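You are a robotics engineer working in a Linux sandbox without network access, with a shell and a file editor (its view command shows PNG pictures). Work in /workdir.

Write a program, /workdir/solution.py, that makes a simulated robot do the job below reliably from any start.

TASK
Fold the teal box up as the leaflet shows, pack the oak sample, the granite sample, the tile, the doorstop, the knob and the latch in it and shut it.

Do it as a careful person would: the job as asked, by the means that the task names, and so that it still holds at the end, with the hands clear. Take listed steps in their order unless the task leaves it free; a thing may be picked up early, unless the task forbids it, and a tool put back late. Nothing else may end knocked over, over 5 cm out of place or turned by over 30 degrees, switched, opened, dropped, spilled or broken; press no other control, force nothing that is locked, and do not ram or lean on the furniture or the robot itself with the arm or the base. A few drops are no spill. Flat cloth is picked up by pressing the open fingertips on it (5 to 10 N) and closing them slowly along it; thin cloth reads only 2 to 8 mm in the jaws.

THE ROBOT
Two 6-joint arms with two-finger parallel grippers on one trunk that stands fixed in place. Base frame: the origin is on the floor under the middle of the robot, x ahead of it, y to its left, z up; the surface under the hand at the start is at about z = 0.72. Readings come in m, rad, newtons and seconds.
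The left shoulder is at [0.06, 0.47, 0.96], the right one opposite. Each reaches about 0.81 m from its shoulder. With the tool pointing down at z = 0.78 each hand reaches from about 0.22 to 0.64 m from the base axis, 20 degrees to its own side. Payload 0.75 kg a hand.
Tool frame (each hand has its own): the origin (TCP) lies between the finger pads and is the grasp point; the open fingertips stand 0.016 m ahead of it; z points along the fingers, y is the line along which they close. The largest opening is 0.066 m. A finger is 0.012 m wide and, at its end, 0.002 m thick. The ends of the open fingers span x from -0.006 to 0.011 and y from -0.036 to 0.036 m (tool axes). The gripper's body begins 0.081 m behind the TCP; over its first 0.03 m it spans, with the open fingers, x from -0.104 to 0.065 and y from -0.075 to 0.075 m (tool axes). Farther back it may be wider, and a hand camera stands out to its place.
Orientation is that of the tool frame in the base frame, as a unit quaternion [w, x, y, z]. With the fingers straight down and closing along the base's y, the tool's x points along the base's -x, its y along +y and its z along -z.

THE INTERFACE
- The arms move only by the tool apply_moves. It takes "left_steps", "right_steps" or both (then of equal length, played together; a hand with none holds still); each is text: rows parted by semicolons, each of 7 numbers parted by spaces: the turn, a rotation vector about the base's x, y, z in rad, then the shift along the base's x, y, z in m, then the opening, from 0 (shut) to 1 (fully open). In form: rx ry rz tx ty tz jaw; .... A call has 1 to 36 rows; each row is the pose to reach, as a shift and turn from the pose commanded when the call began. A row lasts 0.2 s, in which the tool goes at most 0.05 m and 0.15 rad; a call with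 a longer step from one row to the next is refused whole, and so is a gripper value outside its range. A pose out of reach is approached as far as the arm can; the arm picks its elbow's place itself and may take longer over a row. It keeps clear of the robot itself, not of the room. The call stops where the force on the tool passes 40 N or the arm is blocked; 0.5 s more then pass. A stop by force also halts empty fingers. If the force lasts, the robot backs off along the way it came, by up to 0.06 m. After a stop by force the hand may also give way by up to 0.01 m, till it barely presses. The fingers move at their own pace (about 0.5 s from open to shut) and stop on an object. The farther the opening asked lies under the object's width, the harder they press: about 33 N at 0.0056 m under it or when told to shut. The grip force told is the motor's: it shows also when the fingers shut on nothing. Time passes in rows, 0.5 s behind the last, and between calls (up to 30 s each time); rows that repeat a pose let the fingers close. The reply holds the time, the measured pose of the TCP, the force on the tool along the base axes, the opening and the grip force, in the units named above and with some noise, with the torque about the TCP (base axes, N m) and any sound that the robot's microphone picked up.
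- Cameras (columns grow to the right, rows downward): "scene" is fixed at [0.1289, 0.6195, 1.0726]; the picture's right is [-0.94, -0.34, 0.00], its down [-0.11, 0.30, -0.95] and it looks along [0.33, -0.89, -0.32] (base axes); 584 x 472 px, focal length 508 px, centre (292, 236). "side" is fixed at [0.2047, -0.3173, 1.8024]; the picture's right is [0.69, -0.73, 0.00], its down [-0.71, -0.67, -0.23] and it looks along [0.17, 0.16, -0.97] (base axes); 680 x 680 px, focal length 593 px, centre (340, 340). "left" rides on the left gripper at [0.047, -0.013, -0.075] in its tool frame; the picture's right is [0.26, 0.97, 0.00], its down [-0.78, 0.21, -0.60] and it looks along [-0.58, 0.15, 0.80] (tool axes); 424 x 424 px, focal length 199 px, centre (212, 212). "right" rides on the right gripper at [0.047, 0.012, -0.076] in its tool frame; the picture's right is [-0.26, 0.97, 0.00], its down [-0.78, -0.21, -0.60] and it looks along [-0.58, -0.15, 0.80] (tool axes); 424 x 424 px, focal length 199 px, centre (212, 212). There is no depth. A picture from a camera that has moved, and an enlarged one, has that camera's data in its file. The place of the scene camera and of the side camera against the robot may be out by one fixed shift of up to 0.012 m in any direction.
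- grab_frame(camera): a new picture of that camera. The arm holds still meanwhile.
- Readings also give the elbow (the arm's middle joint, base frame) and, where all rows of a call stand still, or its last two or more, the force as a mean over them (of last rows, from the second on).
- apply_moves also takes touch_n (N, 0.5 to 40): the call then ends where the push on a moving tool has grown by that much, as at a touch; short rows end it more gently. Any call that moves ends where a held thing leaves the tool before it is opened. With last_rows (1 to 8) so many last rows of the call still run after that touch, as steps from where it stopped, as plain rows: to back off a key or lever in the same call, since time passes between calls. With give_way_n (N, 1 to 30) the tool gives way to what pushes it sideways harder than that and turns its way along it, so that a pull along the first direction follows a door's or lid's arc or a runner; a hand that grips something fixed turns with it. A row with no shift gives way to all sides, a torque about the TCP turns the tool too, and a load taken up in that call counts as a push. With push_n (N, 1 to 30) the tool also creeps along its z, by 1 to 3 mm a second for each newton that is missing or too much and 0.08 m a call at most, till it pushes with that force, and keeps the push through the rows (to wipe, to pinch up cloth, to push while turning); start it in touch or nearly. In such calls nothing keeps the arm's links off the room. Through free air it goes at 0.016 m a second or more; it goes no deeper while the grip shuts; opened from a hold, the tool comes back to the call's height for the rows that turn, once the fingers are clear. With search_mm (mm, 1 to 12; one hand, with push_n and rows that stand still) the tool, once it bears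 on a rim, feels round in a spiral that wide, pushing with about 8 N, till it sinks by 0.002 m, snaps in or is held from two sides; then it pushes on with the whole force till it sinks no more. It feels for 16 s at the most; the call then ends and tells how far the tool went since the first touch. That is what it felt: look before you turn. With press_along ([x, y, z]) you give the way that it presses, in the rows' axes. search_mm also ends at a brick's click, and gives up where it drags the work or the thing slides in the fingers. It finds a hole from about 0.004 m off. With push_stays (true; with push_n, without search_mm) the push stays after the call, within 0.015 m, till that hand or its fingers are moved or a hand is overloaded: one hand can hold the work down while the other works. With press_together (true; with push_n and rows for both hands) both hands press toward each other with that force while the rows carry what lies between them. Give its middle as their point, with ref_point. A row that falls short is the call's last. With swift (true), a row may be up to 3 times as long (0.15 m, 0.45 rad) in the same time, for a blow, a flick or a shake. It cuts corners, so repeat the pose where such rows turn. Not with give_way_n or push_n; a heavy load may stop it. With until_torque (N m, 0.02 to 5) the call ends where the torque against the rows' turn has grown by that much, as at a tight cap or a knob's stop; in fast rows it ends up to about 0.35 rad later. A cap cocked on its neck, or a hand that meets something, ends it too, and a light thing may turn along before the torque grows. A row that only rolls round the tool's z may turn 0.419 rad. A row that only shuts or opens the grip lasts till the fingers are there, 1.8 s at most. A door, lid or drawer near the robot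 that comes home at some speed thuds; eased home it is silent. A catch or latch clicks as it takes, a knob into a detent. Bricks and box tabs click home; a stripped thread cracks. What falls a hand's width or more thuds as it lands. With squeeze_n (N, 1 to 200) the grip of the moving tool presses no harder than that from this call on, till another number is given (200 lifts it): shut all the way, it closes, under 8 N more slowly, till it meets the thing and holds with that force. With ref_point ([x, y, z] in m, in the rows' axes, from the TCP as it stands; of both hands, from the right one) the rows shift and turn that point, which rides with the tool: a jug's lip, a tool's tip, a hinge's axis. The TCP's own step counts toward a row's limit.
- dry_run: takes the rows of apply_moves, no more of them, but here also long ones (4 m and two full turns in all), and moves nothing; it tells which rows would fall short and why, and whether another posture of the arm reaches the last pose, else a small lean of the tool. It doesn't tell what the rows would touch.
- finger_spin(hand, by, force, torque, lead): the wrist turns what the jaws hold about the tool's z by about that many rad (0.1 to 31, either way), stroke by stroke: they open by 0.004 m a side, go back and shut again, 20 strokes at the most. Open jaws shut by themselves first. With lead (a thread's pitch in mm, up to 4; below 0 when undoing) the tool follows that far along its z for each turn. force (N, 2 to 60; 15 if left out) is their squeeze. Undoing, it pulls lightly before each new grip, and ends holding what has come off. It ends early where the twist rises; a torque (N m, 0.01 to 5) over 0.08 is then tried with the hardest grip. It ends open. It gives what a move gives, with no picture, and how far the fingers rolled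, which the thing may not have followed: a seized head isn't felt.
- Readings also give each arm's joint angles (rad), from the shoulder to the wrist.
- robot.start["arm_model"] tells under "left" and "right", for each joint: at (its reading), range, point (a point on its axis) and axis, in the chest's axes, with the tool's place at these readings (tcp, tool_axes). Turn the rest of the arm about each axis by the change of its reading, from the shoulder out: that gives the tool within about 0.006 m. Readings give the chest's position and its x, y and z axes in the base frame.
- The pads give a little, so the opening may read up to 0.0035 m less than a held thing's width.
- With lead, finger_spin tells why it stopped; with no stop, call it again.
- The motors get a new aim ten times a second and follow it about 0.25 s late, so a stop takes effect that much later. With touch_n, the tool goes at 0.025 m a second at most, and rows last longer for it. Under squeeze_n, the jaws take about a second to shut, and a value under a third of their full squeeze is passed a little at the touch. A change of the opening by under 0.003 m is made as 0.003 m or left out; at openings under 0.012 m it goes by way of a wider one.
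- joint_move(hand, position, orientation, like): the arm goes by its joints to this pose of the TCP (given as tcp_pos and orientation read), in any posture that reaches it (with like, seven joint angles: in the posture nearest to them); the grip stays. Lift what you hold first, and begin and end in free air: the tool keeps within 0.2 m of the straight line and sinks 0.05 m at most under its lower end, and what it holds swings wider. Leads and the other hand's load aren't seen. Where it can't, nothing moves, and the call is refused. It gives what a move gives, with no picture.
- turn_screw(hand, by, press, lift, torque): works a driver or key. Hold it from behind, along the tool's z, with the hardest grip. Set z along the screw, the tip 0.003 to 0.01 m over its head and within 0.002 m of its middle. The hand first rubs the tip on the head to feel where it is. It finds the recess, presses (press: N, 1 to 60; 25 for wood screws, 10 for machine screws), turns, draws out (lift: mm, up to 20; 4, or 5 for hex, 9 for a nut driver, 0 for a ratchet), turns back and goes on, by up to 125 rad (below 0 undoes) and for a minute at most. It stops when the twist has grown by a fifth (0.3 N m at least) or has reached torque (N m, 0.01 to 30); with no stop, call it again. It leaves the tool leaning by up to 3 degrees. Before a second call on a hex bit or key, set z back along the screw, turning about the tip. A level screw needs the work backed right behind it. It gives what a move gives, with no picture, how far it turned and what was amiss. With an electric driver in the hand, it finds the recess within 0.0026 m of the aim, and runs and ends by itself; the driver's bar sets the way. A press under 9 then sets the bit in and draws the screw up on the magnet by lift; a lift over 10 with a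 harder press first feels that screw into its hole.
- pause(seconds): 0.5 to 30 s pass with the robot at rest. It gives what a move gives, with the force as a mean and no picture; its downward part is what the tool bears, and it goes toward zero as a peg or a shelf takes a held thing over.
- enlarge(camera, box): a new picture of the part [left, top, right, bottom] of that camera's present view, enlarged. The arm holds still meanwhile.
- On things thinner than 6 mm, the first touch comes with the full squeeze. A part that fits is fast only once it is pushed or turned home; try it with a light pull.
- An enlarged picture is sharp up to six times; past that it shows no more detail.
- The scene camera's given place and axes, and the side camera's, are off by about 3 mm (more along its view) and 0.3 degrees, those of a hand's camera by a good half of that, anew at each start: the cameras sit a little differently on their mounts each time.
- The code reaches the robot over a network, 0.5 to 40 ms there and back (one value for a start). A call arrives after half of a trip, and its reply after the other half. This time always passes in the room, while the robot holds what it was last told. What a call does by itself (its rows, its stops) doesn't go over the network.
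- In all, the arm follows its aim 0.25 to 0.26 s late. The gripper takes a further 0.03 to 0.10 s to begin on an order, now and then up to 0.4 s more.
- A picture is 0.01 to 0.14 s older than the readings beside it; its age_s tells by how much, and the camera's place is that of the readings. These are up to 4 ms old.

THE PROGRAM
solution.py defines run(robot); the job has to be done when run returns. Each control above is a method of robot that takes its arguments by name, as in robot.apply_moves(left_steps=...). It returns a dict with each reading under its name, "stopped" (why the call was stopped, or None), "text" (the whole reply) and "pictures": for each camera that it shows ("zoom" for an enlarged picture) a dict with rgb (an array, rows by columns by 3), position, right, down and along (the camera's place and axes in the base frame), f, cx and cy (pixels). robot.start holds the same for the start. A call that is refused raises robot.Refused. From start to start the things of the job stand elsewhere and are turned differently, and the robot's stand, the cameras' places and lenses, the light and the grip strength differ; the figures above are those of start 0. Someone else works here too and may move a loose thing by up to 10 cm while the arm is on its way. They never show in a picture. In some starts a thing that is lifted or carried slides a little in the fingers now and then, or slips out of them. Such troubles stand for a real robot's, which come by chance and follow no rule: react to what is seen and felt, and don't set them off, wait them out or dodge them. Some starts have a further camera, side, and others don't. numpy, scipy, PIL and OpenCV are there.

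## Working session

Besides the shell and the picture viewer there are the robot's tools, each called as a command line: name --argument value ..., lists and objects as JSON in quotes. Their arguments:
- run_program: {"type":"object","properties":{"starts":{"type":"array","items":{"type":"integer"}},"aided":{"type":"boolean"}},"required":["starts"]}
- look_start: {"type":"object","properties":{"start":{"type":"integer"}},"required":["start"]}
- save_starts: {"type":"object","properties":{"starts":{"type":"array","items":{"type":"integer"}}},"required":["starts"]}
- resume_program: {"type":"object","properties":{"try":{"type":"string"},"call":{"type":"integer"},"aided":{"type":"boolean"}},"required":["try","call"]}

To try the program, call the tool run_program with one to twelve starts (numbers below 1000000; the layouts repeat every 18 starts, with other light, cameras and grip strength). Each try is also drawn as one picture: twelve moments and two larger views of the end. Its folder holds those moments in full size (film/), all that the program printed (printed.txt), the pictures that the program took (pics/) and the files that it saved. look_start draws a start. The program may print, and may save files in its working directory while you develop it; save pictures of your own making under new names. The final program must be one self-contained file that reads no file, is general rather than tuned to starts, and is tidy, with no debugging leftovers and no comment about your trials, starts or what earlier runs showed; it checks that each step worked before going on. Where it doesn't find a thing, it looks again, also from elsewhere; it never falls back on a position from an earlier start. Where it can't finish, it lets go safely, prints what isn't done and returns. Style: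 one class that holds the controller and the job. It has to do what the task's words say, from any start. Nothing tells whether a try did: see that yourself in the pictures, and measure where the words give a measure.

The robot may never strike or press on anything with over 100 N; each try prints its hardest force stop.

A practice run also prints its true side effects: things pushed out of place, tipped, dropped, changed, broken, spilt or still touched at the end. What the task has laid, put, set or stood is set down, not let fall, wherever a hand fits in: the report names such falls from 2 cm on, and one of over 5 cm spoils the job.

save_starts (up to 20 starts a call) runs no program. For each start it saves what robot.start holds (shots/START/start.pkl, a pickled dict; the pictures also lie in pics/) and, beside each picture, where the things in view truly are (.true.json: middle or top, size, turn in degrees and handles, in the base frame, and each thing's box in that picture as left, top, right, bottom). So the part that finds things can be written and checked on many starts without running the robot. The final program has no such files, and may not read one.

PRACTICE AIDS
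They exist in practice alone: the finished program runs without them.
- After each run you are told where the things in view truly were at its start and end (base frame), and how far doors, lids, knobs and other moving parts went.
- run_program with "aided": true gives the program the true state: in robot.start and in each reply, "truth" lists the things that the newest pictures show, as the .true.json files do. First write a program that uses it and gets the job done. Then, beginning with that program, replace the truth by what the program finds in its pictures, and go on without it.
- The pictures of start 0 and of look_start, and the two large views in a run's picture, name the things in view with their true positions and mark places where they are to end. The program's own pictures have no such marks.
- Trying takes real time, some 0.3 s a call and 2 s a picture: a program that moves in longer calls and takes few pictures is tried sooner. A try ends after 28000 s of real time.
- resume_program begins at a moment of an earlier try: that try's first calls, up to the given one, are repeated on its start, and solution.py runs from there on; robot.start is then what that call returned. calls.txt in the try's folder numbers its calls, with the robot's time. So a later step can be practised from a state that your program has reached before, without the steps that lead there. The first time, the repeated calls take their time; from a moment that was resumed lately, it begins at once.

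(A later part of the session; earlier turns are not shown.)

run_program --starts '[90,91,92,93,94,95,96,97,98,99]' --aided true

```text
start 90: the program ran to its end; ended at 1461 s after 759 calls; force stops 0; side effects: none; picture: runs/081_start90/film.png
truly, at the start (base frame, m): teal box middle [0.379, -0.295, 0.721], turned 168.0 degrees; oak sample middle [0.353, 0.124, 0.729], turned -48.0 degrees; teal box inside top [0.378, -0.296, 0.723], turned 168.0 degrees; granite sample middle [0.447, 0.144, 0.729], turned -120.0 degrees; tile middle [0.473, 0.002, 0.729], turned -15.0 degrees; doorstop middle [0.322, -0.05, 0.731], turned 122.0 degrees; knob middle [0.556, -0.05, 0.731], turned 93.0 degrees; latch middle [0.618, 0.115, 0.73], turned -141.0 degrees; teal box front wall middle [0.405, -0.171, 0.721], turned to -0.0 degrees (shut 90.0, open 0.0); teal box wall top middle [0.411, -0.144, 0.721], turned to -0.0 degrees (shut 90.0, open 0.0); teal box inner wall middle [0.417, -0.117, 0.721], turned to 0.0 degrees (shut 90.0, open 0.0); teal box right front ear middle [0.287, -0.144, 0.721], turned to -0.0 degrees (shut 90.0, open 0.0); teal box left front ear middle [0.524, -0.196, 0.721], turned to -0.0 degrees (shut 90.0, open 0.0); teal box right side middle [0.26, -0.269, 0.721], turned to 0.0 degrees (shut 90.0, open 0.0); teal box left side middle [0.497, -0.32, 0.721], turned to 0.0 degrees (shut 90.0, open 0.0); teal box back wall middle [0.352, -0.418, 0.721], turned to -0.0 degrees (shut 90.0, open 0.0)
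truly, at the end (base frame, m): teal box middle [0.346, -0.108, 0.721], turned -172.0 degrees; oak sample middle [0.388, -0.06, 0.732], turned 98.0 degrees; teal box inside top [0.346, -0.109, 0.723], turned -172.0 degrees; granite sample middle [0.291, -0.076, 0.732], turned -82.0 degrees; tile middle [0.303, -0.167, 0.732], turned 99.0 degrees; doorstop middle [0.404, -0.158, 0.734], turned -171.0 degrees; knob middle [0.401, -0.12, 0.734], turned -117.0 degrees; latch middle [0.349, -0.118, 0.733], turned 98.0 degrees; teal box right back ear middle [0.29, -0.214, 0.746], turned to 89.5 degrees (shut 90.0, open 0.0); teal box back wall middle [0.359, -0.209, 0.746], turned to 89.0 degrees (shut 90.0, open 0.0); teal box left back ear middle [0.428, -0.196, 0.746], turned to 89.7 degrees (shut 90.0, open 0.0); teal box lid middle [0.347, -0.113, 0.768], turned to 92.6 degrees (shut 90.0, open 0.0); teal box right lid wing middle [0.255, -0.123, 0.749], turned to 90.2 degrees (shut 90.0, open 0.0); teal box right side middle [0.25, -0.12, 0.746], turned to 89.4 degrees (shut 90.0, open 0.0)
truly, parts that move: teal box front wall turns from 90 (shut) to 0 (open) degrees: -0 at the start, -1.6 to 90.5 on the way, 89.5 at the end; teal box wall top turns from 90 (shut) to 0 (open) degrees: -0 at the start, -0.2 to 109.1 on the way, 82 at the end; teal box inner wall turns from 90 (shut) to 0 (open) degrees: 0 at the start, -2.1 to 108.7 on the way, 97 at the end; teal box right front ear turns from 90 (shut) to 0 (open) degrees: -0 at the start, -6.1 to 158.3 on the way, 89.6 at the end; teal box left front ear turns from 90 (shut) to 0 (open) degrees: -0 at the start, -9 to 158.5 on the way, 89.6 at the end; teal box right side turns from 90 (shut) to 0 (open) degrees: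 0 at the start, -0.8 to 138.4 on the way, 89.4 at the end; teal box left side turns from 90 (shut) to 0 (open) degrees: 0 at the start, 0 to 139.6 on the way, 88.7 at the end; teal box back wall turns from 90 (shut) to 0 (open) degrees: -0 at the start, -0.6 to 89 on the way, 89 at the end
327 roll in did not work: the left hand holds 0.0 mm
715 The box is folded, packed and shut.
715 END calls 759 t 1461 cpu 103 {'oak ': '48 42 12', 'gran': '-50 39 12', 'tile': '-51 -52 12', 'door': '50 -58 14', 'knob': '53 -20 14', 'latc': '2 -10 13'} front 90 back 89 lid 93 tuck 88 w+ 91 w- 90

start 91: the program ran to its end; ended at 1725 s after 875 calls; force stops 0; side effects: none; picture: runs/081_start91/film.png
truly, at the start (base frame, m): teal box middle [0.466, -0.304, 0.721], turned 163.0 degrees; oak sample middle [0.311, -0.078, 0.729], turned 119.0 degrees; teal box inside top [0.465, -0.305, 0.723], turned 163.0 degrees; granite sample middle [0.558, 0.08, 0.729], turned 3.0 degrees; tile middle [0.412, 0.08, 0.729], turned -104.0 degrees; doorstop middle [0.423, -0.055, 0.731], turned -2.0 degrees; knob middle [0.254, 0.062, 0.731], turned -50.0 degrees; latch middle [0.524, -0.024, 0.73], turned 71.0 degrees; teal box right side middle [0.35, -0.268, 0.721], turned to 0.0 degrees (shut 90.0, open 0.0); teal box right back ear middle [0.313, -0.388, 0.721], turned to 0.0 degrees (shut 90.0, open 0.0); teal box back wall middle [0.429, -0.424, 0.721], turned to -0.0 degrees (shut 90.0, open 0.0); teal box right front ear middle [0.388, -0.146, 0.721], turned to -0.0 degrees (shut 90.0, open 0.0); teal box front wall middle [0.503, -0.183, 0.721], turned to -0.0 degrees (shut 90.0, open 0.0); teal box left side middle [0.582, -0.339, 0.721], turned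 to 0.0 degrees (shut 90.0, open 0.0); teal box left back ear middle [0.545, -0.459, 0.721], turned to 0.0 degrees (shut 90.0, open 0.0); teal box wall top middle [0.511, -0.156, 0.721], turned to -0.0 degrees (shut 90.0, open 0.0)
truly, at the end (base frame, m): teal box middle [0.344, -0.099, 0.721], turned -172.0 degrees; oak sample middle [0.288, -0.064, 0.732], turned 95.0 degrees; teal box inside top [0.344, -0.101, 0.723], turned -172.0 degrees; granite sample middle [0.302, -0.159, 0.732], turned -83.0 degrees; tile middle [0.389, -0.052, 0.732], turned -82.0 degrees; doorstop middle [0.408, -0.153, 0.734], turned 28.0 degrees; knob middle [0.397, -0.105, 0.734], turned -42.0 degrees; latch middle [0.345, -0.11, 0.733], turned 98.0 degrees; teal box right back ear middle [0.288, -0.205, 0.746], turned to 92.2 degrees (shut 90.0, open 0.0); teal box back wall middle [0.357, -0.2, 0.746], turned to 90.6 degrees (shut 90.0, open 0.0); teal box left back ear middle [0.425, -0.186, 0.746], turned to 92.4 degrees (shut 90.0, open 0.0); teal box lid middle [0.344, -0.104, 0.767], turned to 91.4 degrees (shut 90.0, open 0.0); teal box right lid wing middle [0.253, -0.114, 0.748], turned to 89.2 degrees (shut 90.0, open 0.0); teal box right side middle [0.248, -0.112, 0.746], turned to 89.5 degrees (shut 90.0, open 0.0)
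truly, parts that move: teal box right side turns from 90 (shut) to 0 (open) degrees: 0 at the start, -0.1 to 139.1 on the way, 89.5 at the end; teal box right back ear turns from 90 (shut) to 0 (open) degrees: 0 at the start, -8.1 to 155 on the way, 92.2 at the end; teal box back wall turns from 90 (shut) to 0 (open) degrees: -0 at the start, -0.8 to 90.6 on the way, 90.6 at the end; teal box right front ear turns from 90 (shut) to 0 (open) degrees: -0 at the start, -6.8 to 151.6 on the way, 89.6 at the end; teal box front wall turns from 90 (shut) to 0 (open) degrees: -0 at the start, -0.3 to 90.8 on the way, 89.5 at the end; teal box left side turns from 90 (shut) to 0 (open) degrees: 0 at the start, -0.1 to 138.8 on the way, 88.7 at the end; teal box left back ear turns from 90 (shut) to 0 (open) degrees: 0 at the start, -6.6 to 158.5 on the way, 92.4 at the end; teal box wall top turns from 90 (shut) to 0 (open) degrees: -0 at the start, -0.2 to 103.6 on the way, 81.7 at the end
152 turn ears did not work: the box is not where it was
330 roll in did not work: stopped in row 9 (left hand): the held thing left the tool; the commanded pose is now the measured one
357 roll in did not work: the latch is not where it was
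394 roll in did not work: the latch is not where it was
411 roll in did not work: the latch is not where it was
428 roll in did not work: the latch is not where it was
445 roll in did not work: the latch is not where it was
830 The box is folded, packed and shut.
830 END calls 875 t 1725 cpu 175 {'oak ': '-51 42 12', 'gran': '-50 -54 12', 'tile': '51 40 12', 'door': '56 -62 14', 'knob': '52 -13 14', 'latc': '-1 -11 13'} front 90 back 91 lid 91 tuck 89 w+ 88 w- 89

start 92: the program ran to its end; ended at 1485 s after 778 calls; force stops 0; side effects: none; picture: runs/081_start92/film.png
truly, at the start (base frame, m): teal box middle [0.329, -0.356, 0.721], turned 142.0 degrees; oak sample middle [0.418, 0.023, 0.729], turned -2.0 degrees; teal box inside top [0.328, -0.357, 0.723], turned 142.0 degrees; granite sample middle [0.293, 0.13, 0.729], turned 3.0 degrees; tile middle [0.504, -0.048, 0.729], turned -86.0 degrees; doorstop middle [0.263, 0.044, 0.731], turned -35.0 degrees; knob middle [0.416, 0.11, 0.731], turned 92.0 degrees; latch middle [0.314, -0.068, 0.73], turned 143.0 degrees; teal box front wall middle [0.406, -0.256, 0.721], turned to -0.0 degrees (shut 90.0, open 0.0); teal box wall top middle [0.423, -0.233, 0.721], turned to -0.0 degrees (shut 90.0, open 0.0); teal box inner wall middle [0.439, -0.212, 0.721], turned to 0.0 degrees (shut 90.0, open 0.0); teal box right front ear middle [0.31, -0.181, 0.721], turned to -0.0 degrees (shut 90.0, open 0.0); teal box right side middle [0.233, -0.282, 0.721], turned to 0.0 degrees (shut 90.0, open 0.0); teal box left front ear middle [0.502, -0.328, 0.721], turned to -0.0 degrees (shut 90.0, open 0.0); teal box left side middle [0.425, -0.43, 0.721], turned to 0.0 degrees (shut 90.0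, open 0.0); sample box leaflet middle [0.654, -0.369, 0.853], turned -87.0 degrees
truly, at the end (base frame, m): teal box middle [0.35, -0.216, 0.721], turned -172.0 degrees; oak sample middle [0.392, -0.168, 0.732], turned 97.0 degrees; teal box inside top [0.351, -0.218, 0.723], turned -172.0 degrees; granite sample middle [0.295, -0.185, 0.732], turned 98.0 degrees; tile middle [0.306, -0.277, 0.732], turned 97.0 degrees; doorstop middle [0.409, -0.271, 0.734], turned 113.0 degrees; knob middle [0.406, -0.225, 0.734], turned -175.0 degrees; latch middle [0.349, -0.22, 0.733], turned -81.0 degrees; teal box right back ear middle [0.295, -0.323, 0.746], turned to 90.1 degrees (shut 90.0, open 0.0); teal box back wall middle [0.364, -0.317, 0.746], turned to 89.4 degrees (shut 90.0, open 0.0); teal box lid middle [0.351, -0.222, 0.768], turned to 91.9 degrees (shut 90.0, open 0.0); teal box left back ear middle [0.432, -0.304, 0.746], turned to 90.1 degrees (shut 90.0, open 0.0); teal box right lid wing middle [0.259, -0.231, 0.749], turned to 89.0 degrees (shut 90.0, open 0.0); teal box right side middle [0.254, -0.229, 0.746], turned to 89.3 degrees (shut 90.0, open 0.0); teal box left lid wing middle [0.442, -0.206, 0.749], turned to 89.3 degrees (shut 90.0, open 0.0); teal box left side middle [0.446, -0.203, 0.746], turned to 89.3 degrees (shut 90.0, open 0.0)
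truly, parts that move: teal box front wall turns from 90 (shut) to 0 (open) degrees: -0 at the start, -2.4 to 90.5 on the way, 89.5 at the end; teal box wall top turns from 90 (shut) to 0 (open) degrees: -0 at the start, -0.2 to 105.9 on the way, 81.8 at the end; teal box inner wall turns from 90 (shut) to 0 (open) degrees: 0 at the start, 0 to 110.2 on the way, 97.3 at the end; teal box right front ear turns from 90 (shut) to 0 (open) degrees: -0 at the start, -6.9 to 156.3 on the way, 89.6 at the end; teal box right side turns from 90 (shut) to 0 (open) degrees: 0 at the start, -0.1 to 139.3 on the way, 89.3 at the end; teal box left front ear turns from 90 (shut) to 0 (open) degrees: -0 at the start, -6.6 to 157.7 on the way, 89.6 at the end; teal box left side turns from 90 (shut) to 0 (open) degrees: 0 at the start, -0.1 to 138.9 on the way, 89.3 at the end; teal box back wall turns from 90 (shut) to 0 (open) degrees: -0 at the start, -0.7 to 89.4 on the way, 89.4 at the end
42 tip ear did not work: stopped in row 3 (right hand): the held thing left the tool; the commanded pose is now the measured one
614 pack did not work: the left hand holds 0.0 mm
750 The box is folded, packed and shut.
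750 END calls 778 t 1484 cpu 96 {'oak ': '48 42 12', 'gran': '-50 38 12', 'tile': '-52 -54 12', 'door': '51 -63 14', 'knob': '54 -17 14', 'latc': '-2 -4 13'} front 90 back 89 lid 92 tuck 88 w+ 89 w- 89

start 93: the program ran to its end; ended at 1402 s after 725 calls; force stops 0; side effects: none; picture: runs/081_start93/film.png
truly, at the start (base frame, m): teal box middle [0.367, -0.092, 0.721], turned -158.0 degrees; oak sample middle [0.277, 0.293, 0.729], turned 31.0 degrees; teal box inside top [0.368, -0.094, 0.723], turned -158.0 degrees; granite sample middle [0.437, 0.395, 0.729], turned -49.0 degrees; tile middle [0.593, 0.185, 0.729], turned 82.0 degrees; doorstop middle [0.347, 0.387, 0.731], turned 165.0 degrees; knob middle [0.327, 0.209, 0.731], turned -171.0 degrees; latch middle [0.418, 0.268, 0.73], turned 136.0 degrees; teal box front wall middle [0.319, 0.024, 0.721], turned to -0.0 degrees (shut 90.0, open 0.0); teal box wall top middle [0.308, 0.05, 0.721], turned to -0.0 degrees (shut 90.0, open 0.0); teal box left side middle [0.479, -0.046, 0.721], turned to 0.0 degrees (shut 90.0, open 0.0); teal box inner wall middle [0.298, 0.076, 0.721], turned to 0.0 degrees (shut 90.0, open 0.0); teal box left front ear middle [0.43, 0.072, 0.721], turned to -0.0 degrees (shut 90.0, open 0.0); teal box right side middle [0.255, -0.138, 0.721], turned to 0.0 degrees (shut 90.0, open 0.0); teal box right front ear middle [0.207, -0.021, 0.721], turned to -0.0 degrees (shut 90.0, open 0.0); teal box back wall middle [0.415, -0.209, 0.721], turned to -0.0 degrees (shut 90.0, open 0.0)
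truly, at the end (base frame, m): teal box middle [0.357, -0.059, 0.721], turned -146.0 degrees; oak sample middle [0.374, 0.004, 0.732], turned 124.0 degrees; teal box inside top [0.358, -0.06, 0.723], turned -146.0 degrees; granite sample middle [0.29, -0.052, 0.732], turned -56.0 degrees; tile middle [0.347, -0.134, 0.732], turned 124.0 degrees; doorstop middle [0.437, -0.081, 0.734], turned -61.0 degrees; knob middle [0.407, -0.041, 0.734], turned -18.0 degrees; latch middle [0.36, -0.066, 0.733], turned -56.0 degrees; teal box right back ear middle [0.354, -0.179, 0.746], turned to 90.9 degrees (shut 90.0, open 0.0); teal box back wall middle [0.414, -0.144, 0.746], turned to 87.6 degrees (shut 90.0, open 0.0); teal box right lid wing middle [0.282, -0.113, 0.751], turned to 89.2 degrees (shut 90.0, open 0.0); teal box right side middle [0.277, -0.113, 0.746], turned to 89.5 degrees (shut 90.0, open 0.0); teal box lid middle [0.361, -0.065, 0.77], turned to 92.5 degrees (shut 90.0, open 0.0)
truly, parts that move: teal box front wall turns from 90 (shut) to 0 (open) degrees: -0 at the start, -1.5 to 90.5 on the way, 89.5 at the end; teal box wall top turns from 90 (shut) to 0 (open) degrees: -0 at the start, -0.1 to 99.2 on the way, 80.6 at the end; teal box left side turns from 90 (shut) to 0 (open) degrees: 0 at the start, -0.3 to 139.6 on the way, 88.7 at the end; teal box inner wall turns from 90 (shut) to 0 (open) degrees: 0 at the start, -0.5 to 109 on the way, 98.4 at the end; teal box left front ear turns from 90 (shut) to 0 (open) degrees: -0 at the start, -9.1 to 158 on the way, 89.6 at the end; teal box right side turns from 90 (shut) to 0 (open) degrees: 0 at the start, -0.3 to 138.9 on the way, 89.5 at the end; teal box right front ear turns from 90 (shut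) to 0 (open) degrees: -0 at the start, -6.7 to 157.9 on the way, 89.6 at the end; teal box back wall turns from 90 (shut) to 0 (open) degrees: -0 at the start, -1 to 87.6 on the way, 87.6 at the end
350 curl rim did not work: the box is not where it was
544 pack did not work: the left hand holds 0.0 mm
679 The box is folded, packed and shut.
679 END calls 725 t 1402 cpu 121 {'oak ': '49 43 12', 'gran': '-52 43 12', 'tile': '-50 -57 12', 'door': '54 -63 14', 'knob': '52 -13 14', 'latc': '-1 -7 13'} front 90 back 88 lid 92 tuck 87 w+ 91 w- 89

start 94: the program ran to its end; ended at 1385 s after 697 calls; force stops 0; side effects: none; picture: runs/081_start94/film.png
truly, at the start (base frame, m): teal box middle [0.335, -0.306, 0.721], turned 160.0 degrees; oak sample middle [0.491, -0.029, 0.729], turned -56.0 degrees; teal box inside top [0.334, -0.307, 0.723], turned 160.0 degrees; granite sample middle [0.238, 0.051, 0.729], turned -150.0 degrees; tile middle [0.431, 0.186, 0.729], turned 157.0 degrees; doorstop middle [0.583, -0.036, 0.731], turned -178.0 degrees; knob middle [0.415, 0.103, 0.731], turned 134.0 degrees; latch middle [0.355, -0.017, 0.73], turned -174.0 degrees; teal box left front ear middle [0.493, -0.228, 0.721], turned to -0.0 degrees (shut 90.0, open 0.0); sample box leaflet middle [0.637, -0.347, 0.853], turned -91.0 degrees; teal box left side middle [0.448, -0.348, 0.721], turned to 0.0 degrees (shut 90.0, open 0.0); teal box front wall middle [0.379, -0.187, 0.721], turned to -0.0 degrees (shut 90.0, open 0.0); teal box wall top middle [0.388, -0.161, 0.721], turned to -0.0 degrees (shut 90.0, open 0.0); teal box inner wall middle [0.398, -0.136, 0.721], turned to 0.0 degrees (shut 90.0, open 0.0); teal box left back ear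 middle [0.405, -0.466, 0.721], turned to 0.0 degrees (shut 90.0, open 0.0); teal box right front ear middle [0.266, -0.144, 0.721], turned to -0.0 degrees (shut 90.0, open 0.0)
truly, at the end (base frame, m): teal box middle [0.408, -0.227, 0.721], turned 179.0 degrees; oak sample middle [0.356, -0.278, 0.732], turned 88.0 degrees; teal box inside top [0.408, -0.228, 0.723], turned 179.0 degrees; granite sample middle [0.457, -0.184, 0.732], turned 88.0 degrees; tile middle [0.356, -0.182, 0.732], turned -91.0 degrees; doorstop middle [0.461, -0.29, 0.734], turned 80.0 degrees; knob middle [0.459, -0.245, 0.734], turned -126.0 degrees; latch middle [0.408, -0.234, 0.733], turned -91.0 degrees; teal box right back ear middle [0.337, -0.324, 0.746], turned to 90.1 degrees (shut 90.0, open 0.0); teal box back wall middle [0.407, -0.329, 0.746], turned to 87.5 degrees (shut 90.0, open 0.0); teal box lid middle [0.408, -0.234, 0.77], turned to 92.6 degrees (shut 90.0, open 0.0); teal box right lid wing middle [0.316, -0.229, 0.751], turned to 90.5 degrees (shut 90.0, open 0.0); teal box right side middle [0.311, -0.225, 0.746], turned to 89.5 degrees (shut 90.0, open 0.0); teal box left back ear middle [0.476, -0.325, 0.746], turned to 90.1 degrees (shut 90.0, open 0.0); teal box left lid wing middle [0.499, -0.231, 0.751], turned to 90.4 degrees (shut 90.0, open 0.0); teal box left side middle [0.504, -0.228, 0.746], turned to 89.5 degrees (shut 90.0, open 0.0)
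truly, parts that move: teal box left front ear turns from 90 (shut) to 0 (open) degrees: -0 at the start, -7.7 to 158.4 on the way, 89.6 at the end; teal box left side turns from 90 (shut) to 0 (open) degrees: 0 at the start, -0.1 to 139.7 on the way, 89.5 at the end; teal box front wall turns from 90 (shut) to 0 (open) degrees: -0 at the start, -0.5 to 90.5 on the way, 89.5 at the end; teal box wall top turns from 90 (shut) to 0 (open) degrees: -0 at the start, -0.2 to 100.9 on the way, 79.6 at the end; teal box inner wall turns from 90 (shut) to 0 (open) degrees: 0 at the start, 0 to 110.9 on the way, 99.5 at the end; teal box left back ear turns from 90 (shut) to 0 (open) degrees: 0 at the start, -9.7 to 158.6 on the way, 90.1 at the end; teal box right front ear turns from 90 (shut) to 0 (open) degrees: -0 at the start, -9.2 to 157.5 on the way, 89.6 at the end; teal box right side turns from 90 (shut) to 0 (open) degrees: 0 at the start, -0.1 to 139.7 on the way, 89.5 at the end
669 The box is folded, packed and shut.
669 END calls 697 t 1385 cpu 89 {'oak ': '-51 -52 12', 'gran': '48 44 12', 'tile': '-53 44 12', 'door': '54 -62 14', 'knob': '51 -17 14', 'latc': '0 -7 13'} front 90 back 88 lid 93 tuck 87 w+ 90 w- 90

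start 95: the program ran to its end; ended at 1392 s after 727 calls; force stops 0; side effects: none; picture: runs/081_start95/film.png
truly, at the start (base frame, m): teal box middle [0.34, -0.156, 0.721], turned -167.0 degrees; oak sample middle [0.373, 0.221, 0.729], turned -10.0 degrees; teal box inside top [0.34, -0.158, 0.723], turned -167.0 degrees; granite sample middle [0.613, 0.169, 0.729], turned 45.0 degrees; tile middle [0.476, 0.22, 0.729], turned 139.0 degrees; doorstop middle [0.562, 0.071, 0.731], turned -97.0 degrees; knob middle [0.304, 0.282, 0.731], turned -83.0 degrees; latch middle [0.423, 0.123, 0.73], turned 14.0 degrees; teal box front wall middle [0.311, -0.033, 0.721], turned to -0.0 degrees (shut 90.0, open 0.0); teal box wall top middle [0.305, -0.006, 0.721], turned to -0.0 degrees (shut 90.0, open 0.0); teal box inner wall middle [0.298, 0.02, 0.721], turned to 0.0 degrees (shut 90.0, open 0.0); teal box left front ear middle [0.429, -0.005, 0.721], turned to -0.0 degrees (shut 90.0, open 0.0); teal box left side middle [0.458, -0.129, 0.721], turned to 0.0 degrees (shut 90.0, open 0.0); teal box right front ear middle [0.193, -0.06, 0.721], turned to -0.0 degrees (shut 90.0, open 0.0); teal box right side middle [0.222, -0.184, 0.721], turned to 0.0 degrees (shut 90.0, open 0.0); teal box back wall middle [0.368, -0.279, 0.721], turned to -0.0 degrees (shut 90.0, open 0.0)
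truly, at the end (base frame, m): teal box middle [0.343, -0.103, 0.721], turned -172.0 degrees; oak sample middle [0.388, -0.053, 0.732], turned -82.0 degrees; teal box inside top [0.343, -0.105, 0.723], turned -172.0 degrees; granite sample middle [0.302, -0.163, 0.732], turned -83.0 degrees; tile middle [0.288, -0.064, 0.732], turned 97.0 degrees; doorstop middle [0.403, -0.152, 0.734], turned -70.0 degrees; knob middle [0.399, -0.107, 0.734], turned 44.0 degrees; latch middle [0.348, -0.107, 0.733], turned -83.0 degrees; teal box right back ear middle [0.287, -0.209, 0.746], turned to 91.1 degrees (shut 90.0, open 0.0); teal box back wall middle [0.357, -0.205, 0.746], turned to 87.6 degrees (shut 90.0, open 0.0); teal box left back ear middle [0.425, -0.191, 0.746], turned to 91.1 degrees (shut 90.0, open 0.0); teal box lid middle [0.344, -0.11, 0.771], turned to 92.0 degrees (shut 90.0, open 0.0); teal box right lid wing middle [0.252, -0.118, 0.752], turned to 89.7 degrees (shut 90.0, open 0.0); teal box right side middle [0.247, -0.116, 0.746], turned to 89.5 degrees (shut 90.0, open 0.0)
truly, parts that move: teal box front wall turns from 90 (shut) to 0 (open) degrees: -0 at the start, -1.4 to 90.7 on the way, 89.5 at the end; teal box wall top turns from 90 (shut) to 0 (open) degrees: -0 at the start, -1.1 to 100.4 on the way, 80.4 at the end; teal box inner wall turns from 90 (shut) to 0 (open) degrees: 0 at the start, -0.1 to 108.9 on the way, 98.6 at the end; teal box left front ear turns from 90 (shut) to 0 (open) degrees: -0 at the start, -6.8 to 157.8 on the way, 89.6 at the end; teal box left side turns from 90 (shut) to 0 (open) degrees: 0 at the start, -0.2 to 139.2 on the way, 88.6 at the end; teal box right front ear turns from 90 (shut) to 0 (open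) degrees: -0 at the start, -6.4 to 157.5 on the way, 89.6 at the end; teal box right side turns from 90 (shut) to 0 (open) degrees: 0 at the start, -0.1 to 138.6 on the way, 89.5 at the end; teal box back wall turns from 90 (shut) to 0 (open) degrees: -0 at the start, -0.7 to 87.6 on the way, 87.6 at the end
560 pack did not work: stopped in row 6 (left hand): the held thing left the tool; the commanded pose is now the measured one
682 The box is folded, packed and shut.
682 END calls 727 t 1392 cpu 94 {'oak ': '52 43 12', 'gran': '-49 -54 12', 'tile': '-49 46 12', 'door': '53 -57 14', 'knob': '55 -12 14', 'latc': '4 -5 13'} front 90 back 88 lid 92 tuck 88 w+ 90 w- 90

start 96: the program ran to its end; ended at 1288 s after 657 calls; force stops 0; side effects: none; picture: runs/081_start96/film.png
truly, at the start (base frame, m): teal box middle [0.447, -0.156, 0.721], turned -170.0 degrees; oak sample middle [0.268, 0.173, 0.729], turned -67.0 degrees; teal box inside top [0.447, -0.158, 0.723], turned -170.0 degrees; granite sample middle [0.565, 0.218, 0.729], turned -100.0 degrees; tile middle [0.437, 0.289, 0.729], turned 39.0 degrees; doorstop middle [0.36, 0.123, 0.731], turned -65.0 degrees; knob middle [0.588, 0.107, 0.731], turned -72.0 degrees; latch middle [0.464, 0.148, 0.73], turned 172.0 degrees; teal box right front ear middle [0.306, -0.051, 0.721], turned to -0.0 degrees (shut 90.0, open 0.0); teal box right side middle [0.327, -0.177, 0.721], turned to 0.0 degrees (shut 90.0, open 0.0); teal box front wall middle [0.425, -0.032, 0.721], turned to -0.0 degrees (shut 90.0, open 0.0); teal box wall top middle [0.421, -0.004, 0.721], turned to -0.0 degrees (shut 90.0, open 0.0); teal box inner wall middle [0.416, 0.023, 0.721], turned to 0.0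 degrees (shut 90.0, open 0.0); teal box right back ear middle [0.349, -0.301, 0.721], turned to 0.0 degrees (shut 90.0, open 0.0); teal box left front ear middle [0.544, -0.01, 0.721], turned to -0.0 degrees (shut 90.0, open 0.0); teal box back wall middle [0.468, -0.281, 0.721], turned to -0.0 degrees (shut 90.0, open 0.0)
truly, at the end (base frame, m): teal box middle [0.345, -0.097, 0.721], turned -173.0 degrees; oak sample middle [0.302, -0.157, 0.732], turned -83.0 degrees; teal box inside top [0.345, -0.099, 0.723], turned -173.0 degrees; granite sample middle [0.389, -0.048, 0.732], turned -83.0 degrees; tile middle [0.288, -0.059, 0.732], turned 96.0 degrees; doorstop middle [0.402, -0.149, 0.734], turned 41.0 degrees; knob middle [0.399, -0.1, 0.734], turned -44.0 degrees; latch middle [0.344, -0.095, 0.733], turned -83.0 degrees; teal box right back ear middle [0.288, -0.203, 0.746], turned to 90.0 degrees (shut 90.0, open 0.0); teal box back wall middle [0.357, -0.198, 0.746], turned to 89.0 degrees (shut 90.0, open 0.0); teal box left back ear middle [0.425, -0.186, 0.746], turned to 90.1 degrees (shut 90.0, open 0.0); teal box lid middle [0.345, -0.103, 0.767], turned to 93.0 degrees (shut 90.0, open 0.0); teal box right lid wing middle [0.254, -0.111, 0.748], turned to 90.2 degrees (shut 90.0, open 0.0); teal box right side middle [0.249, -0.109, 0.746], turned to 89.5 degrees (shut 90.0, open 0.0)
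truly, parts that move: teal box right front ear turns from 90 (shut) to 0 (open) degrees: -0 at the start, -5.4 to 158.1 on the way, 89.6 at the end; teal box right side turns from 90 (shut) to 0 (open) degrees: 0 at the start, -0.9 to 138.1 on the way, 89.5 at the end; teal box front wall turns from 90 (shut) to 0 (open) degrees: -0 at the start, -4.5 to 90.5 on the way, 89.5 at the end; teal box wall top turns from 90 (shut) to 0 (open) degrees: -0 at the start, -0.1 to 104 on the way, 80.4 at the end; teal box inner wall turns from 90 (shut) to 0 (open) degrees: 0 at the start, 0 to 108.9 on the way, 98.6 at the end; teal box right back ear turns from 90 (shut) to 0 (open) degrees: 0 at the start, -5.8 to 157.8 on the way, 90 at the end; teal box left front ear turns from 90 (shut) to 0 (open) degrees: -0 at the start, -6.8 to 158.7 on the way, 89.6 at the end; teal box back wall turns from 90 (shut) to 0 (open) degrees: -0 at the start, -0.6 to 89 on the way, 89 at the end
510 pack did not work: stopped in row 1 (left hand): the held thing left the tool; the commanded pose is now the measured one
612 The box is folded, packed and shut.
612 END calls 657 t 1288 cpu 80 {'oak ': '-50 -54 12', 'gran': '50 43 12', 'tile': '-52 45 12', 'door': '50 -59 14', 'knob': '53 -10 14', 'latc': '-1 2 13'} front 90 back 89 lid 93 tuck 87 w+ 89 w- 90

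start 97: the program ran to its end; ended at 1386 s after 740 calls; force stops 0; side effects: none; picture: runs/081_start97/film.png
truly, at the start (base frame, m): teal box middle [0.371, -0.232, 0.721], turned -157.0 degrees; oak sample middle [0.396, 0.089, 0.729], turned 101.0 degrees; teal box inside top [0.372, -0.233, 0.723], turned -157.0 degrees; granite sample middle [0.506, 0.188, 0.729], turned -92.0 degrees; tile middle [0.527, 0.022, 0.729], turned -156.0 degrees; doorstop middle [0.277, 0.03, 0.731], turned -13.0 degrees; knob middle [0.6, -0.05, 0.731], turned -174.0 degrees; latch middle [0.285, 0.139, 0.73], turned -127.0 degrees; teal box front wall middle [0.322, -0.116, 0.721], turned to -0.0 degrees (shut 90.0, open 0.0); teal box wall top middle [0.311, -0.09, 0.721], turned to -0.0 degrees (shut 90.0, open 0.0); teal box inner wall middle [0.3, -0.065, 0.721], turned to 0.0 degrees (shut 90.0, open 0.0); teal box right front ear middle [0.21, -0.162, 0.721], turned to -0.0 degrees (shut 90.0, open 0.0); teal box right side middle [0.26, -0.279, 0.721], turned to 0.0 degrees (shut 90.0, open 0.0); teal box left front ear middle [0.432, -0.067, 0.721], turned to -0.0 degrees (shut 90.0, open 0.0); teal box left side middle [0.483, -0.184, 0.721], turned to 0.0 degrees (shut 90.0, open 0.0); teal box back wall middle [0.421, -0.348, 0.721], turned to -0.0 degrees (shut 90.0, open 0.0)
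truly, at the end (base frame, m): teal box middle [0.37, -0.1, 0.721], turned -163.0 degrees; oak sample middle [0.405, -0.048, 0.732], turned 107.0 degrees; teal box inside top [0.371, -0.102, 0.723], turned -163.0 degrees; granite sample middle [0.311, -0.076, 0.732], turned -72.0 degrees; tile middle [0.34, -0.164, 0.732], turned -73.0 degrees; doorstop middle [0.44, -0.145, 0.734], turned 57.0 degrees; knob middle [0.426, -0.099, 0.734], turned -115.0 degrees; latch middle [0.371, -0.109, 0.733], turned -74.0 degrees; teal box right back ear middle [0.333, -0.214, 0.746], turned to 90.0 degrees (shut 90.0, open 0.0); teal box back wall middle [0.401, -0.198, 0.746], turned to 87.4 degrees (shut 90.0, open 0.0); teal box right lid wing middle [0.284, -0.13, 0.752], turned to 90.2 degrees (shut 90.0, open 0.0); teal box left back ear middle [0.466, -0.173, 0.746], turned to 89.9 degrees (shut 90.0, open 0.0); teal box right side middle [0.278, -0.129, 0.746], turned to 89.5 degrees (shut 90.0, open 0.0); teal box lid middle [0.373, -0.107, 0.772], turned to 91.8 degrees (shut 90.0, open 0.0)
truly, parts that move: teal box front wall turns from 90 (shut) to 0 (open) degrees: -0 at the start, -1.7 to 90.8 on the way, 89.5 at the end; teal box wall top turns from 90 (shut) to 0 (open) degrees: -0 at the start, -0.2 to 100.6 on the way, 80.6 at the end; teal box inner wall turns from 90 (shut) to 0 (open) degrees: 0 at the start, 0 to 109 on the way, 98.5 at the end; teal box right front ear turns from 90 (shut) to 0 (open) degrees: -0 at the start, -6.9 to 157.6 on the way, 89.6 at the end; teal box right side turns from 90 (shut) to 0 (open) degrees: 0 at the start, -0.1 to 138.9 on the way, 89.5 at the end; teal box left front ear turns from 90 (shut) to 0 (open) degrees: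 -0 at the start, -9.4 to 158.1 on the way, 89.6 at the end; teal box left side turns from 90 (shut) to 0 (open) degrees: 0 at the start, -0.2 to 139.7 on the way, 88.7 at the end; teal box back wall turns from 90 (shut) to 0 (open) degrees: -0 at the start, -0.5 to 87.4 on the way, 87.4 at the end
695 The box is folded, packed and shut.
695 END calls 740 t 1386 cpu 98 {'oak ': '49 39 12', 'gran': '-49 40 12', 'tile': '-47 -52 12', 'door': '54 -63 14', 'knob': '54 -15 14', 'latc': '-2 -9 13'} front 90 back 87 lid 92 tuck 88 w+ 90 w- 90

start 98: the program ran to its end; ended at 1426 s after 738 calls; force stops 0; side effects: none; picture: runs/081_start98/film.png
truly, at the start (base frame, m): teal box middle [0.367, -0.185, 0.721], turned 153.0 degrees; oak sample middle [0.264, 0.211, 0.729], turned -100.0 degrees; teal box inside top [0.366, -0.186, 0.723], turned 153.0 degrees; granite sample middle [0.286, 0.102, 0.729], turned 27.0 degrees; tile middle [0.423, 0.148, 0.729], turned 83.0 degrees; doorstop middle [0.483, 0.235, 0.731], turned -178.0 degrees; knob middle [0.409, 0.263, 0.731], turned 176.0 degrees; latch middle [0.546, 0.055, 0.73], turned -29.0 degrees; teal box front wall middle [0.424, -0.072, 0.721], turned to -0.0 degrees (shut 90.0, open 0.0); teal box wall top middle [0.436, -0.047, 0.721], turned to -0.0 degrees (shut 90.0, open 0.0); teal box inner wall middle [0.449, -0.023, 0.721], turned to 0.0 degrees (shut 90.0, open 0.0); teal box right front ear middle [0.316, -0.016, 0.721], turned to -0.0 degrees (shut 90.0, open 0.0); teal box left front ear middle [0.532, -0.126, 0.721], turned to -0.0 degrees (shut 90.0, open 0.0); teal box right side middle [0.259, -0.13, 0.721], turned to 0.0 degrees (shut 90.0, open 0.0); teal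 box left side middle [0.475, -0.239, 0.721], turned to 0.0 degrees (shut 90.0, open 0.0); teal box back wall middle [0.31, -0.297, 0.721], turned to -0.0 degrees (shut 90.0, open 0.0)
truly, at the end (base frame, m): teal box middle [0.333, -0.091, 0.721], turned -157.0 degrees; oak sample middle [0.36, -0.029, 0.732], turned 113.0 degrees; teal box inside top [0.334, -0.092, 0.723], turned -157.0 degrees; granite sample middle [0.306, -0.154, 0.732], turned 113.0 degrees; tile middle [0.269, -0.072, 0.732], turned 114.0 degrees; doorstop middle [0.405, -0.122, 0.734], turned -54.0 degrees; knob middle [0.387, -0.081, 0.734], turned -40.0 degrees; latch middle [0.332, -0.09, 0.733], turned -66.0 degrees; teal box right back ear middle [0.308, -0.208, 0.746], turned to 90.1 degrees (shut 90.0, open 0.0); teal box back wall middle [0.374, -0.185, 0.746], turned to 87.5 degrees (shut 90.0, open 0.0); teal box right lid wing middle [0.25, -0.13, 0.751], turned to 89.4 degrees (shut 90.0, open 0.0); teal box right side middle [0.244, -0.129, 0.746], turned to 89.5 degrees (shut 90.0, open 0.0); teal box left back ear middle [0.436, -0.154, 0.746], turned to 90.1 degrees (shut 90.0, open 0.0); teal box lid middle [0.336, -0.097, 0.771], turned to 92.5 degrees (shut 90.0, open 0.0)
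truly, parts that move: teal box front wall turns from 90 (shut) to 0 (open) degrees: -0 at the start, -3.5 to 90.9 on the way, 89.5 at the end; teal box wall top turns from 90 (shut) to 0 (open) degrees: -0 at the start, -0.2 to 99.1 on the way, 81.2 at the end; teal box inner wall turns from 90 (shut) to 0 (open) degrees: 0 at the start, 0 to 101.2 on the way, 97.9 at the end; teal box right front ear turns from 90 (shut) to 0 (open) degrees: -0 at the start, -6.7 to 157.6 on the way, 89.6 at the end; teal box left front ear turns from 90 (shut) to 0 (open) degrees: -0 at the start, -7.3 to 158.8 on the way, 89.6 at the end; teal box right side turns from 90 (shut) to 0 (open) degrees: 0 at the start, -0.3 to 138.7 on the way, 89.5 at the end; teal box left side turns from 90 (shut) to 0 (open) degrees: 0 at the start, -0.1 to 139.5 on the way, 88.8 at the end; teal box back wall turns from 90 (shut) to 0 (open) degrees: -0 at the start, -1.1 to 87.5 on the way, 87.5 at the end
534 pack did not work: stopped in row 6 (left hand): the held thing left the tool; the commanded pose is now the measured one
582 pack did not work: stopped in row 6 (left hand): the held thing left the tool; the commanded pose is now the measured one
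694 The box is folded, packed and shut.
694 END calls 738 t 1426 cpu 108 {'oak ': '49 47 12', 'gran': '-49 -47 12', 'tile': '-51 42 12', 'door': '54 -57 14', 'knob': '54 -12 14', 'latc': '-1 1 13'} front 90 back 88 lid 92 tuck 87 w+ 88 w- 89

start 99: the program ran to its end; ended at 1372 s after 696 calls; force stops 0; side effects: none; picture: runs/081_start99/film.png
truly, at the start (base frame, m): teal box middle [0.384, -0.353, 0.721], turned -151.0 degrees; oak sample middle [0.293, 0.035, 0.729], turned 102.0 degrees; teal box inside top [0.385, -0.355, 0.723], turned -151.0 degrees; granite sample middle [0.595, -0.075, 0.729], turned 37.0 degrees; tile middle [0.54, 0.15, 0.729], turned -178.0 degrees; doorstop middle [0.435, -0.013, 0.731], turned 130.0 degrees; knob middle [0.291, 0.142, 0.731], turned 3.0 degrees; latch middle [0.59, 0.037, 0.73], turned 172.0 degrees; teal box left side middle [0.49, -0.295, 0.721], turned to 0.0 degrees (shut 90.0, open 0.0); teal box back wall middle [0.446, -0.464, 0.721], turned to -0.0 degrees (shut 90.0, open 0.0); teal box left back ear middle [0.551, -0.404, 0.721], turned to 0.0 degrees (shut 90.0, open 0.0); teal box front wall middle [0.323, -0.243, 0.721], turned to -0.0 degrees (shut 90.0, open 0.0); teal box left front ear middle [0.428, -0.183, 0.721], turned to -0.0 degrees (shut 90.0, open 0.0); teal box right side middle [0.278, -0.412, 0.721], turned to 0.0 degrees (shut 90.0, open 0.0); teal box wall top middle [0.309, -0.219, 0.721], turned to -0.0 degrees (shut 90.0, open 0.0); teal box right back ear middle [0.34, -0.522, 0.721], turned to 0.0 degrees (shut 90.0, open 0.0)
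truly, at the end (base frame, m): teal box middle [0.345, -0.096, 0.721], turned -173.0 degrees; oak sample middle [0.391, -0.049, 0.732], turned 97.0 degrees; teal box inside top [0.346, -0.097, 0.723], turned -173.0 degrees; granite sample middle [0.308, -0.167, 0.732], turned 97.0 degrees; tile middle [0.291, -0.065, 0.732], turned -82.0 degrees; doorstop middle [0.402, -0.147, 0.734], turned 96.0 degrees; knob middle [0.399, -0.105, 0.734], turned 130.0 degrees; latch middle [0.347, -0.094, 0.733], turned 96.0 degrees; teal box right back ear middle [0.289, -0.201, 0.746], turned to 90.8 degrees (shut 90.0, open 0.0); teal box back wall middle [0.358, -0.198, 0.746], turned to 87.6 degrees (shut 90.0, open 0.0); teal box left back ear middle [0.426, -0.184, 0.746], turned to 91.0 degrees (shut 90.0, open 0.0); teal box lid middle [0.346, -0.103, 0.771], turned to 91.8 degrees (shut 90.0, open 0.0); teal box right lid wing middle [0.254, -0.111, 0.752], turned to 89.2 degrees (shut 90.0, open 0.0); teal box right side middle [0.25, -0.108, 0.746], turned to 89.5 degrees (shut 90.0, open 0.0); teal box left lid wing middle [0.438, -0.088, 0.752], turned to 88.1 degrees (shut 90.0, open 0.0)
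truly, parts that move: teal box left side turns from 90 (shut) to 0 (open) degrees: 0 at the start, -0.1 to 138.4 on the way, 88.6 at the end; teal box back wall turns from 90 (shut) to 0 (open) degrees: -0 at the start, -0.9 to 87.6 on the way, 87.6 at the end; teal box left back ear turns from 90 (shut) to 0 (open) degrees: 0 at the start, -6 to 159 on the way, 91 at the end; teal box front wall turns from 90 (shut) to 0 (open) degrees: -0 at the start, -0.4 to 90.5 on the way, 89.5 at the end; teal box left front ear turns from 90 (shut) to 0 (open) degrees: -0 at the start, -6.2 to 157.6 on the way, 89.6 at the end; teal box right side turns from 90 (shut) to 0 (open) degrees: 0 at the start, -0.2 to 138.5 on the way, 89.5 at the end; teal box wall top turns from 90 (shut) to 0 (open) degrees: -0 at the start, -0.2 to 105.9 on the way, 81.4 at the end; teal box right back ear turns from 90 (shut) to 0 (open) degrees: 0 at the start, -6.1 to 157.4 on the way, 90.8 at the end
651 The box is folded, packed and shut.
651 END calls 696 t 1372 cpu 83 {'oak ': '51 41 12', 'gran': '-45 -66 12', 'tile': '-50 37 12', 'door': '50 -58 14', 'knob': '53 -16 14', 'latc': '2 2 13'} front 90 back 88 lid 92 tuck 88 w+ 88 w- 89
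```

```bash
cd /workdir/dev; ./fl 081_start91 "330 roll" "462 " 150 | head -40; for a in "90 327" "92 614" "93 544"; do set -- $a; echo "--- $a"; grep -A22 "^== $2 " ../runs/081_start$1/full.txt | grep -B7 -A1 "did not work" | cut -c1-150; grep "^$2 " ../runs/081_start$1/steps.txt | cut -c1-200; done
```

```text
== 330 roll_in 
334 spot tile by[0.7 -2.8 -0.4] err[0.4 -2.8 0.3]
337 l move w65.7 e[0 1 1] F[0 0 -4] box[2 -1 0 0] 
340 l move w65.7 e[1 -1 1] F[-1 2 1] box[2 -1 0 0] 
341 l jaws 0 w41.2 e[2 0 0] F[-3 5 3] box[2 -1 0 0] 
STOP stopped in row 9 (left hand): the held thing left the tool; the commanded pose is now the measured one
342 l move w0.0 e[0 0 0] F[-3 5 0] box[2 -1 0 0] 
roll in did not work: stopped in row 9 (left hand): the held thing left the tool; the commanded pose is now the measured one
343 l move w0.0 e[4 -6 14] F[0 1 -2] box[2 -1 0 0] 
350 survey at[375 -352 5] by[0 0 0] err[-1.3 0.9 -0.2] agree[0.86 0.98] fe- 89/86 be+ 92/90 rim 58/53 inner -1/5 fe+ 91/89
330 roll_in  tile:l[0 -3 0] w41.2 things knob[0 -0] tile[0 1 1] door[0 -3] latc[3 -5 -0] gran[3 -2 0] oak [-1 -1 2] | 
== 357 roll_in 
360 spot tile by[0.2 -2.8 -0.6] err[0.4 -2.0 0.1]
364 l move w65.7 e[-2 2 -1] F[-3 5 0] box[1 -1 0 0] 
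366 l move w65.7 e[0 0 -1] F[-2 1 2] box[1 -1 0 0] 
367 l jaws 0 w41.2 e[0 2 -2] F[-2 3 2] box[1 -1 0 0] 
368 l move w41.2 e[0 1 0] F[0 0 -3] box[1 -1 0 0] 
373 l move w41.2 e[0 -1 -0] F[3 -5 -4] box[1 -1 0 0] 
374 l move w41.5 e[0 -1 3] F[-6 11 19] box[1 -1 0 0] 
375 l jaws 50 w50.2 e[0 -1 3] F[0 0 0] box[1 -1 0 0] 
376 l move w50.2 e[0 -1 1] F[-1 1 -3] box[1 -1 0 0] 
roll in did not work: the latch is not where it was
382 r move w66.0 e[-2 -2 -3] F[6 3 -4] box[1 -1 0 0] 
387 survey at[374 -352 5] by[-1 0 -0] err[-2.0 0.6 -0.3] agree[0.91 0.98] fe- 89/86 be+ 93/90 rim 61/53 inner -5/5 fe+ 91/89
357 roll_in  tile:l[0 -2 0] w41.2 (387 err[-2 1 -0] rim 61/53 inner -5/5 a[0.91 0.98]) things knob[0 0] tile[0 2 2] door[0 -3] latc[4 -5 0] gran[3 -2 
== 394 roll_in 
roll in did not work: the latch is not where it was
399 r move w66.0 e[0 -2 -5] F[6 2 -4] box[2 -1 0 0] 
404 survey at[374 -353 5] by[0 0 0] err[-1.5 0.2 -0.2] agree[0.87 0.96] fe- 89/86 be+ 93/90 rim 64/53 inner -7/5 fe+ 92/89
394 roll_in  (404 err[-2 0 -0] rim 64/53 inner -7/5 a[0.87 0.96]) things knob[0 -0] tile[0 2 1] door[0 -3] latc[3 -5 0] gran[3 -3 0] oak [-2 0 0] | 
== 411 roll_in 
roll in did not work: the latch is not where it was
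416 r move w66.0 e[-1 -1 -3] F[5 4 -3] box[2 0 0 0] 
421 survey at[374 -353 5] by[0 0 -0] err[-1.8 0.1 -0.2] agree[0.87 0.96] fe- 89/86 be+ 93/90 rim 66/53 inner -10/5 fe+ 92/89
411 roll_in  (421 err[-2 0 -0] rim 66/53 inner -10/5 a[0.87 0.96]) things knob[0 0] tile[0 2 1] door[0 -3] latc[3 -5 0] gran[3 -2 0] oak [-1 0 1] | 
== 428 roll_in 
roll in did not work: the latch is not where it was
433 r move w66.0 e[0 -3 -4] F[6 2 -3] box[2 0 0 0] 
438 survey at[374 -352 5] by[0 0 -0] err[-1.8 0.5 -0.2] agree[0.86 0.96] fe- 89/86 be+ 93/90 rim 66/53 inner -10/5 fe+ 92/89
428 roll_in  (438 err[-2 1 -0] rim 66/53 inner -10/5 a[0.86 0.96]) things knob[1 0] tile[1 2 2] door[0 -3] latc[4 -5 0] gran[3 -2 0] oak [-1 0 1] | 
--- 90 327
    346 l move w41.0 e[0 -1 1] F[-1 2 6] box[2 -3 -1 0] 
    347 l jaws 50 w50.0 e[0 0 -2] F[-1 2 1] box[2 -3 -1 0] 
    348 l move w50.0 e[0 -2 1] F[0 0 -4] box[2 -3 -1 0] 
   352 spot tile by[4.3 -2.0 -3.8] err[1.4 4.9 0.9]
    354 l move w66.0 e[0 -1 0] F[5 -10 -3] box[2 -3 -1 0] 
    355 l move w66.0 e[0 -1 -0] F[-4 8 2] box[2 -3 -1 0] 
    356 l jaws 0 w0.0 e[0 -4 -0] F[-1 1 1] box[2 -3 -1 0] 
roll in did not work: the left hand holds 0.0 mm
    357 l move w0.0 e[1 -1 3] F[5 -9 -3] box[2 -3 -1 0] 
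327 roll_in  oak :l[-1 4 2] w41.0 tile:l[1 5 1] w0.0 things gran[-2 3 1] latc[1 2 1] knob[-1 4] door[-7 4] tile[-7 9 2] oak [-4 5 0] | 
--- 92 614
== 614 pack 
   618 spot knob by[-0.8 1.8 0.0] err[0.3 2.1 88.0]
    621 l move w65.9 e[-2 -1 1] F[1 -1 -3] box[3 -2 0 0] 
    624 l move w65.9 e[1 1 2] F[2 -1 -3] box[3 -2 0 0] 
    625 l jaws 0 w0.0 e[3 0 4] F[1 -1 -3] box[3 -2 0 0] 
pack did not work: the left hand holds 0.0 mm
    626 l move w0.0 e[1 0 0] F[0 -1 -3] box[3 -2 0 0] 
614 pack  knob:l[0 2] w0.0 things knob[-3 0] tile[-9 -4 3] door[-1 1] gran[0 2 1] latc[0 2 -1] oak [-1 2 -0] | 
--- 93 544
== 544 pack 
   548 spot tile by[7.8 -2.7 -9.6] err[-4.9 -5.4 -0.2]
    552 l move w65.6 e[-1 1 3] F[-10 5 2] box[7 2 1 0] 
    555 l move w65.6 e[1 -1 -1] F[-9 5 2] box[7 2 1 0] 
    556 l jaws 0 w0.0 e[1 -1 -2] F[-7 4 1] box[7 2 1 0] 
pack did not work: the left hand holds 0.0 mm
    557 l move w0.0 e[-1 2 1] F[13 -6 -3] box[7 2 1 0] 
544 pack  tile:l[-5 -5 -0] w0.0 (562 err[-9 -2 -0]  a[0.89 0.89 0.90]) things tile[-16 -10 9] oak [-8 -2 4] knob[-7 -1] latc[-5 1 1] door[-7 -1] gran[-5 2 -0] | 
```

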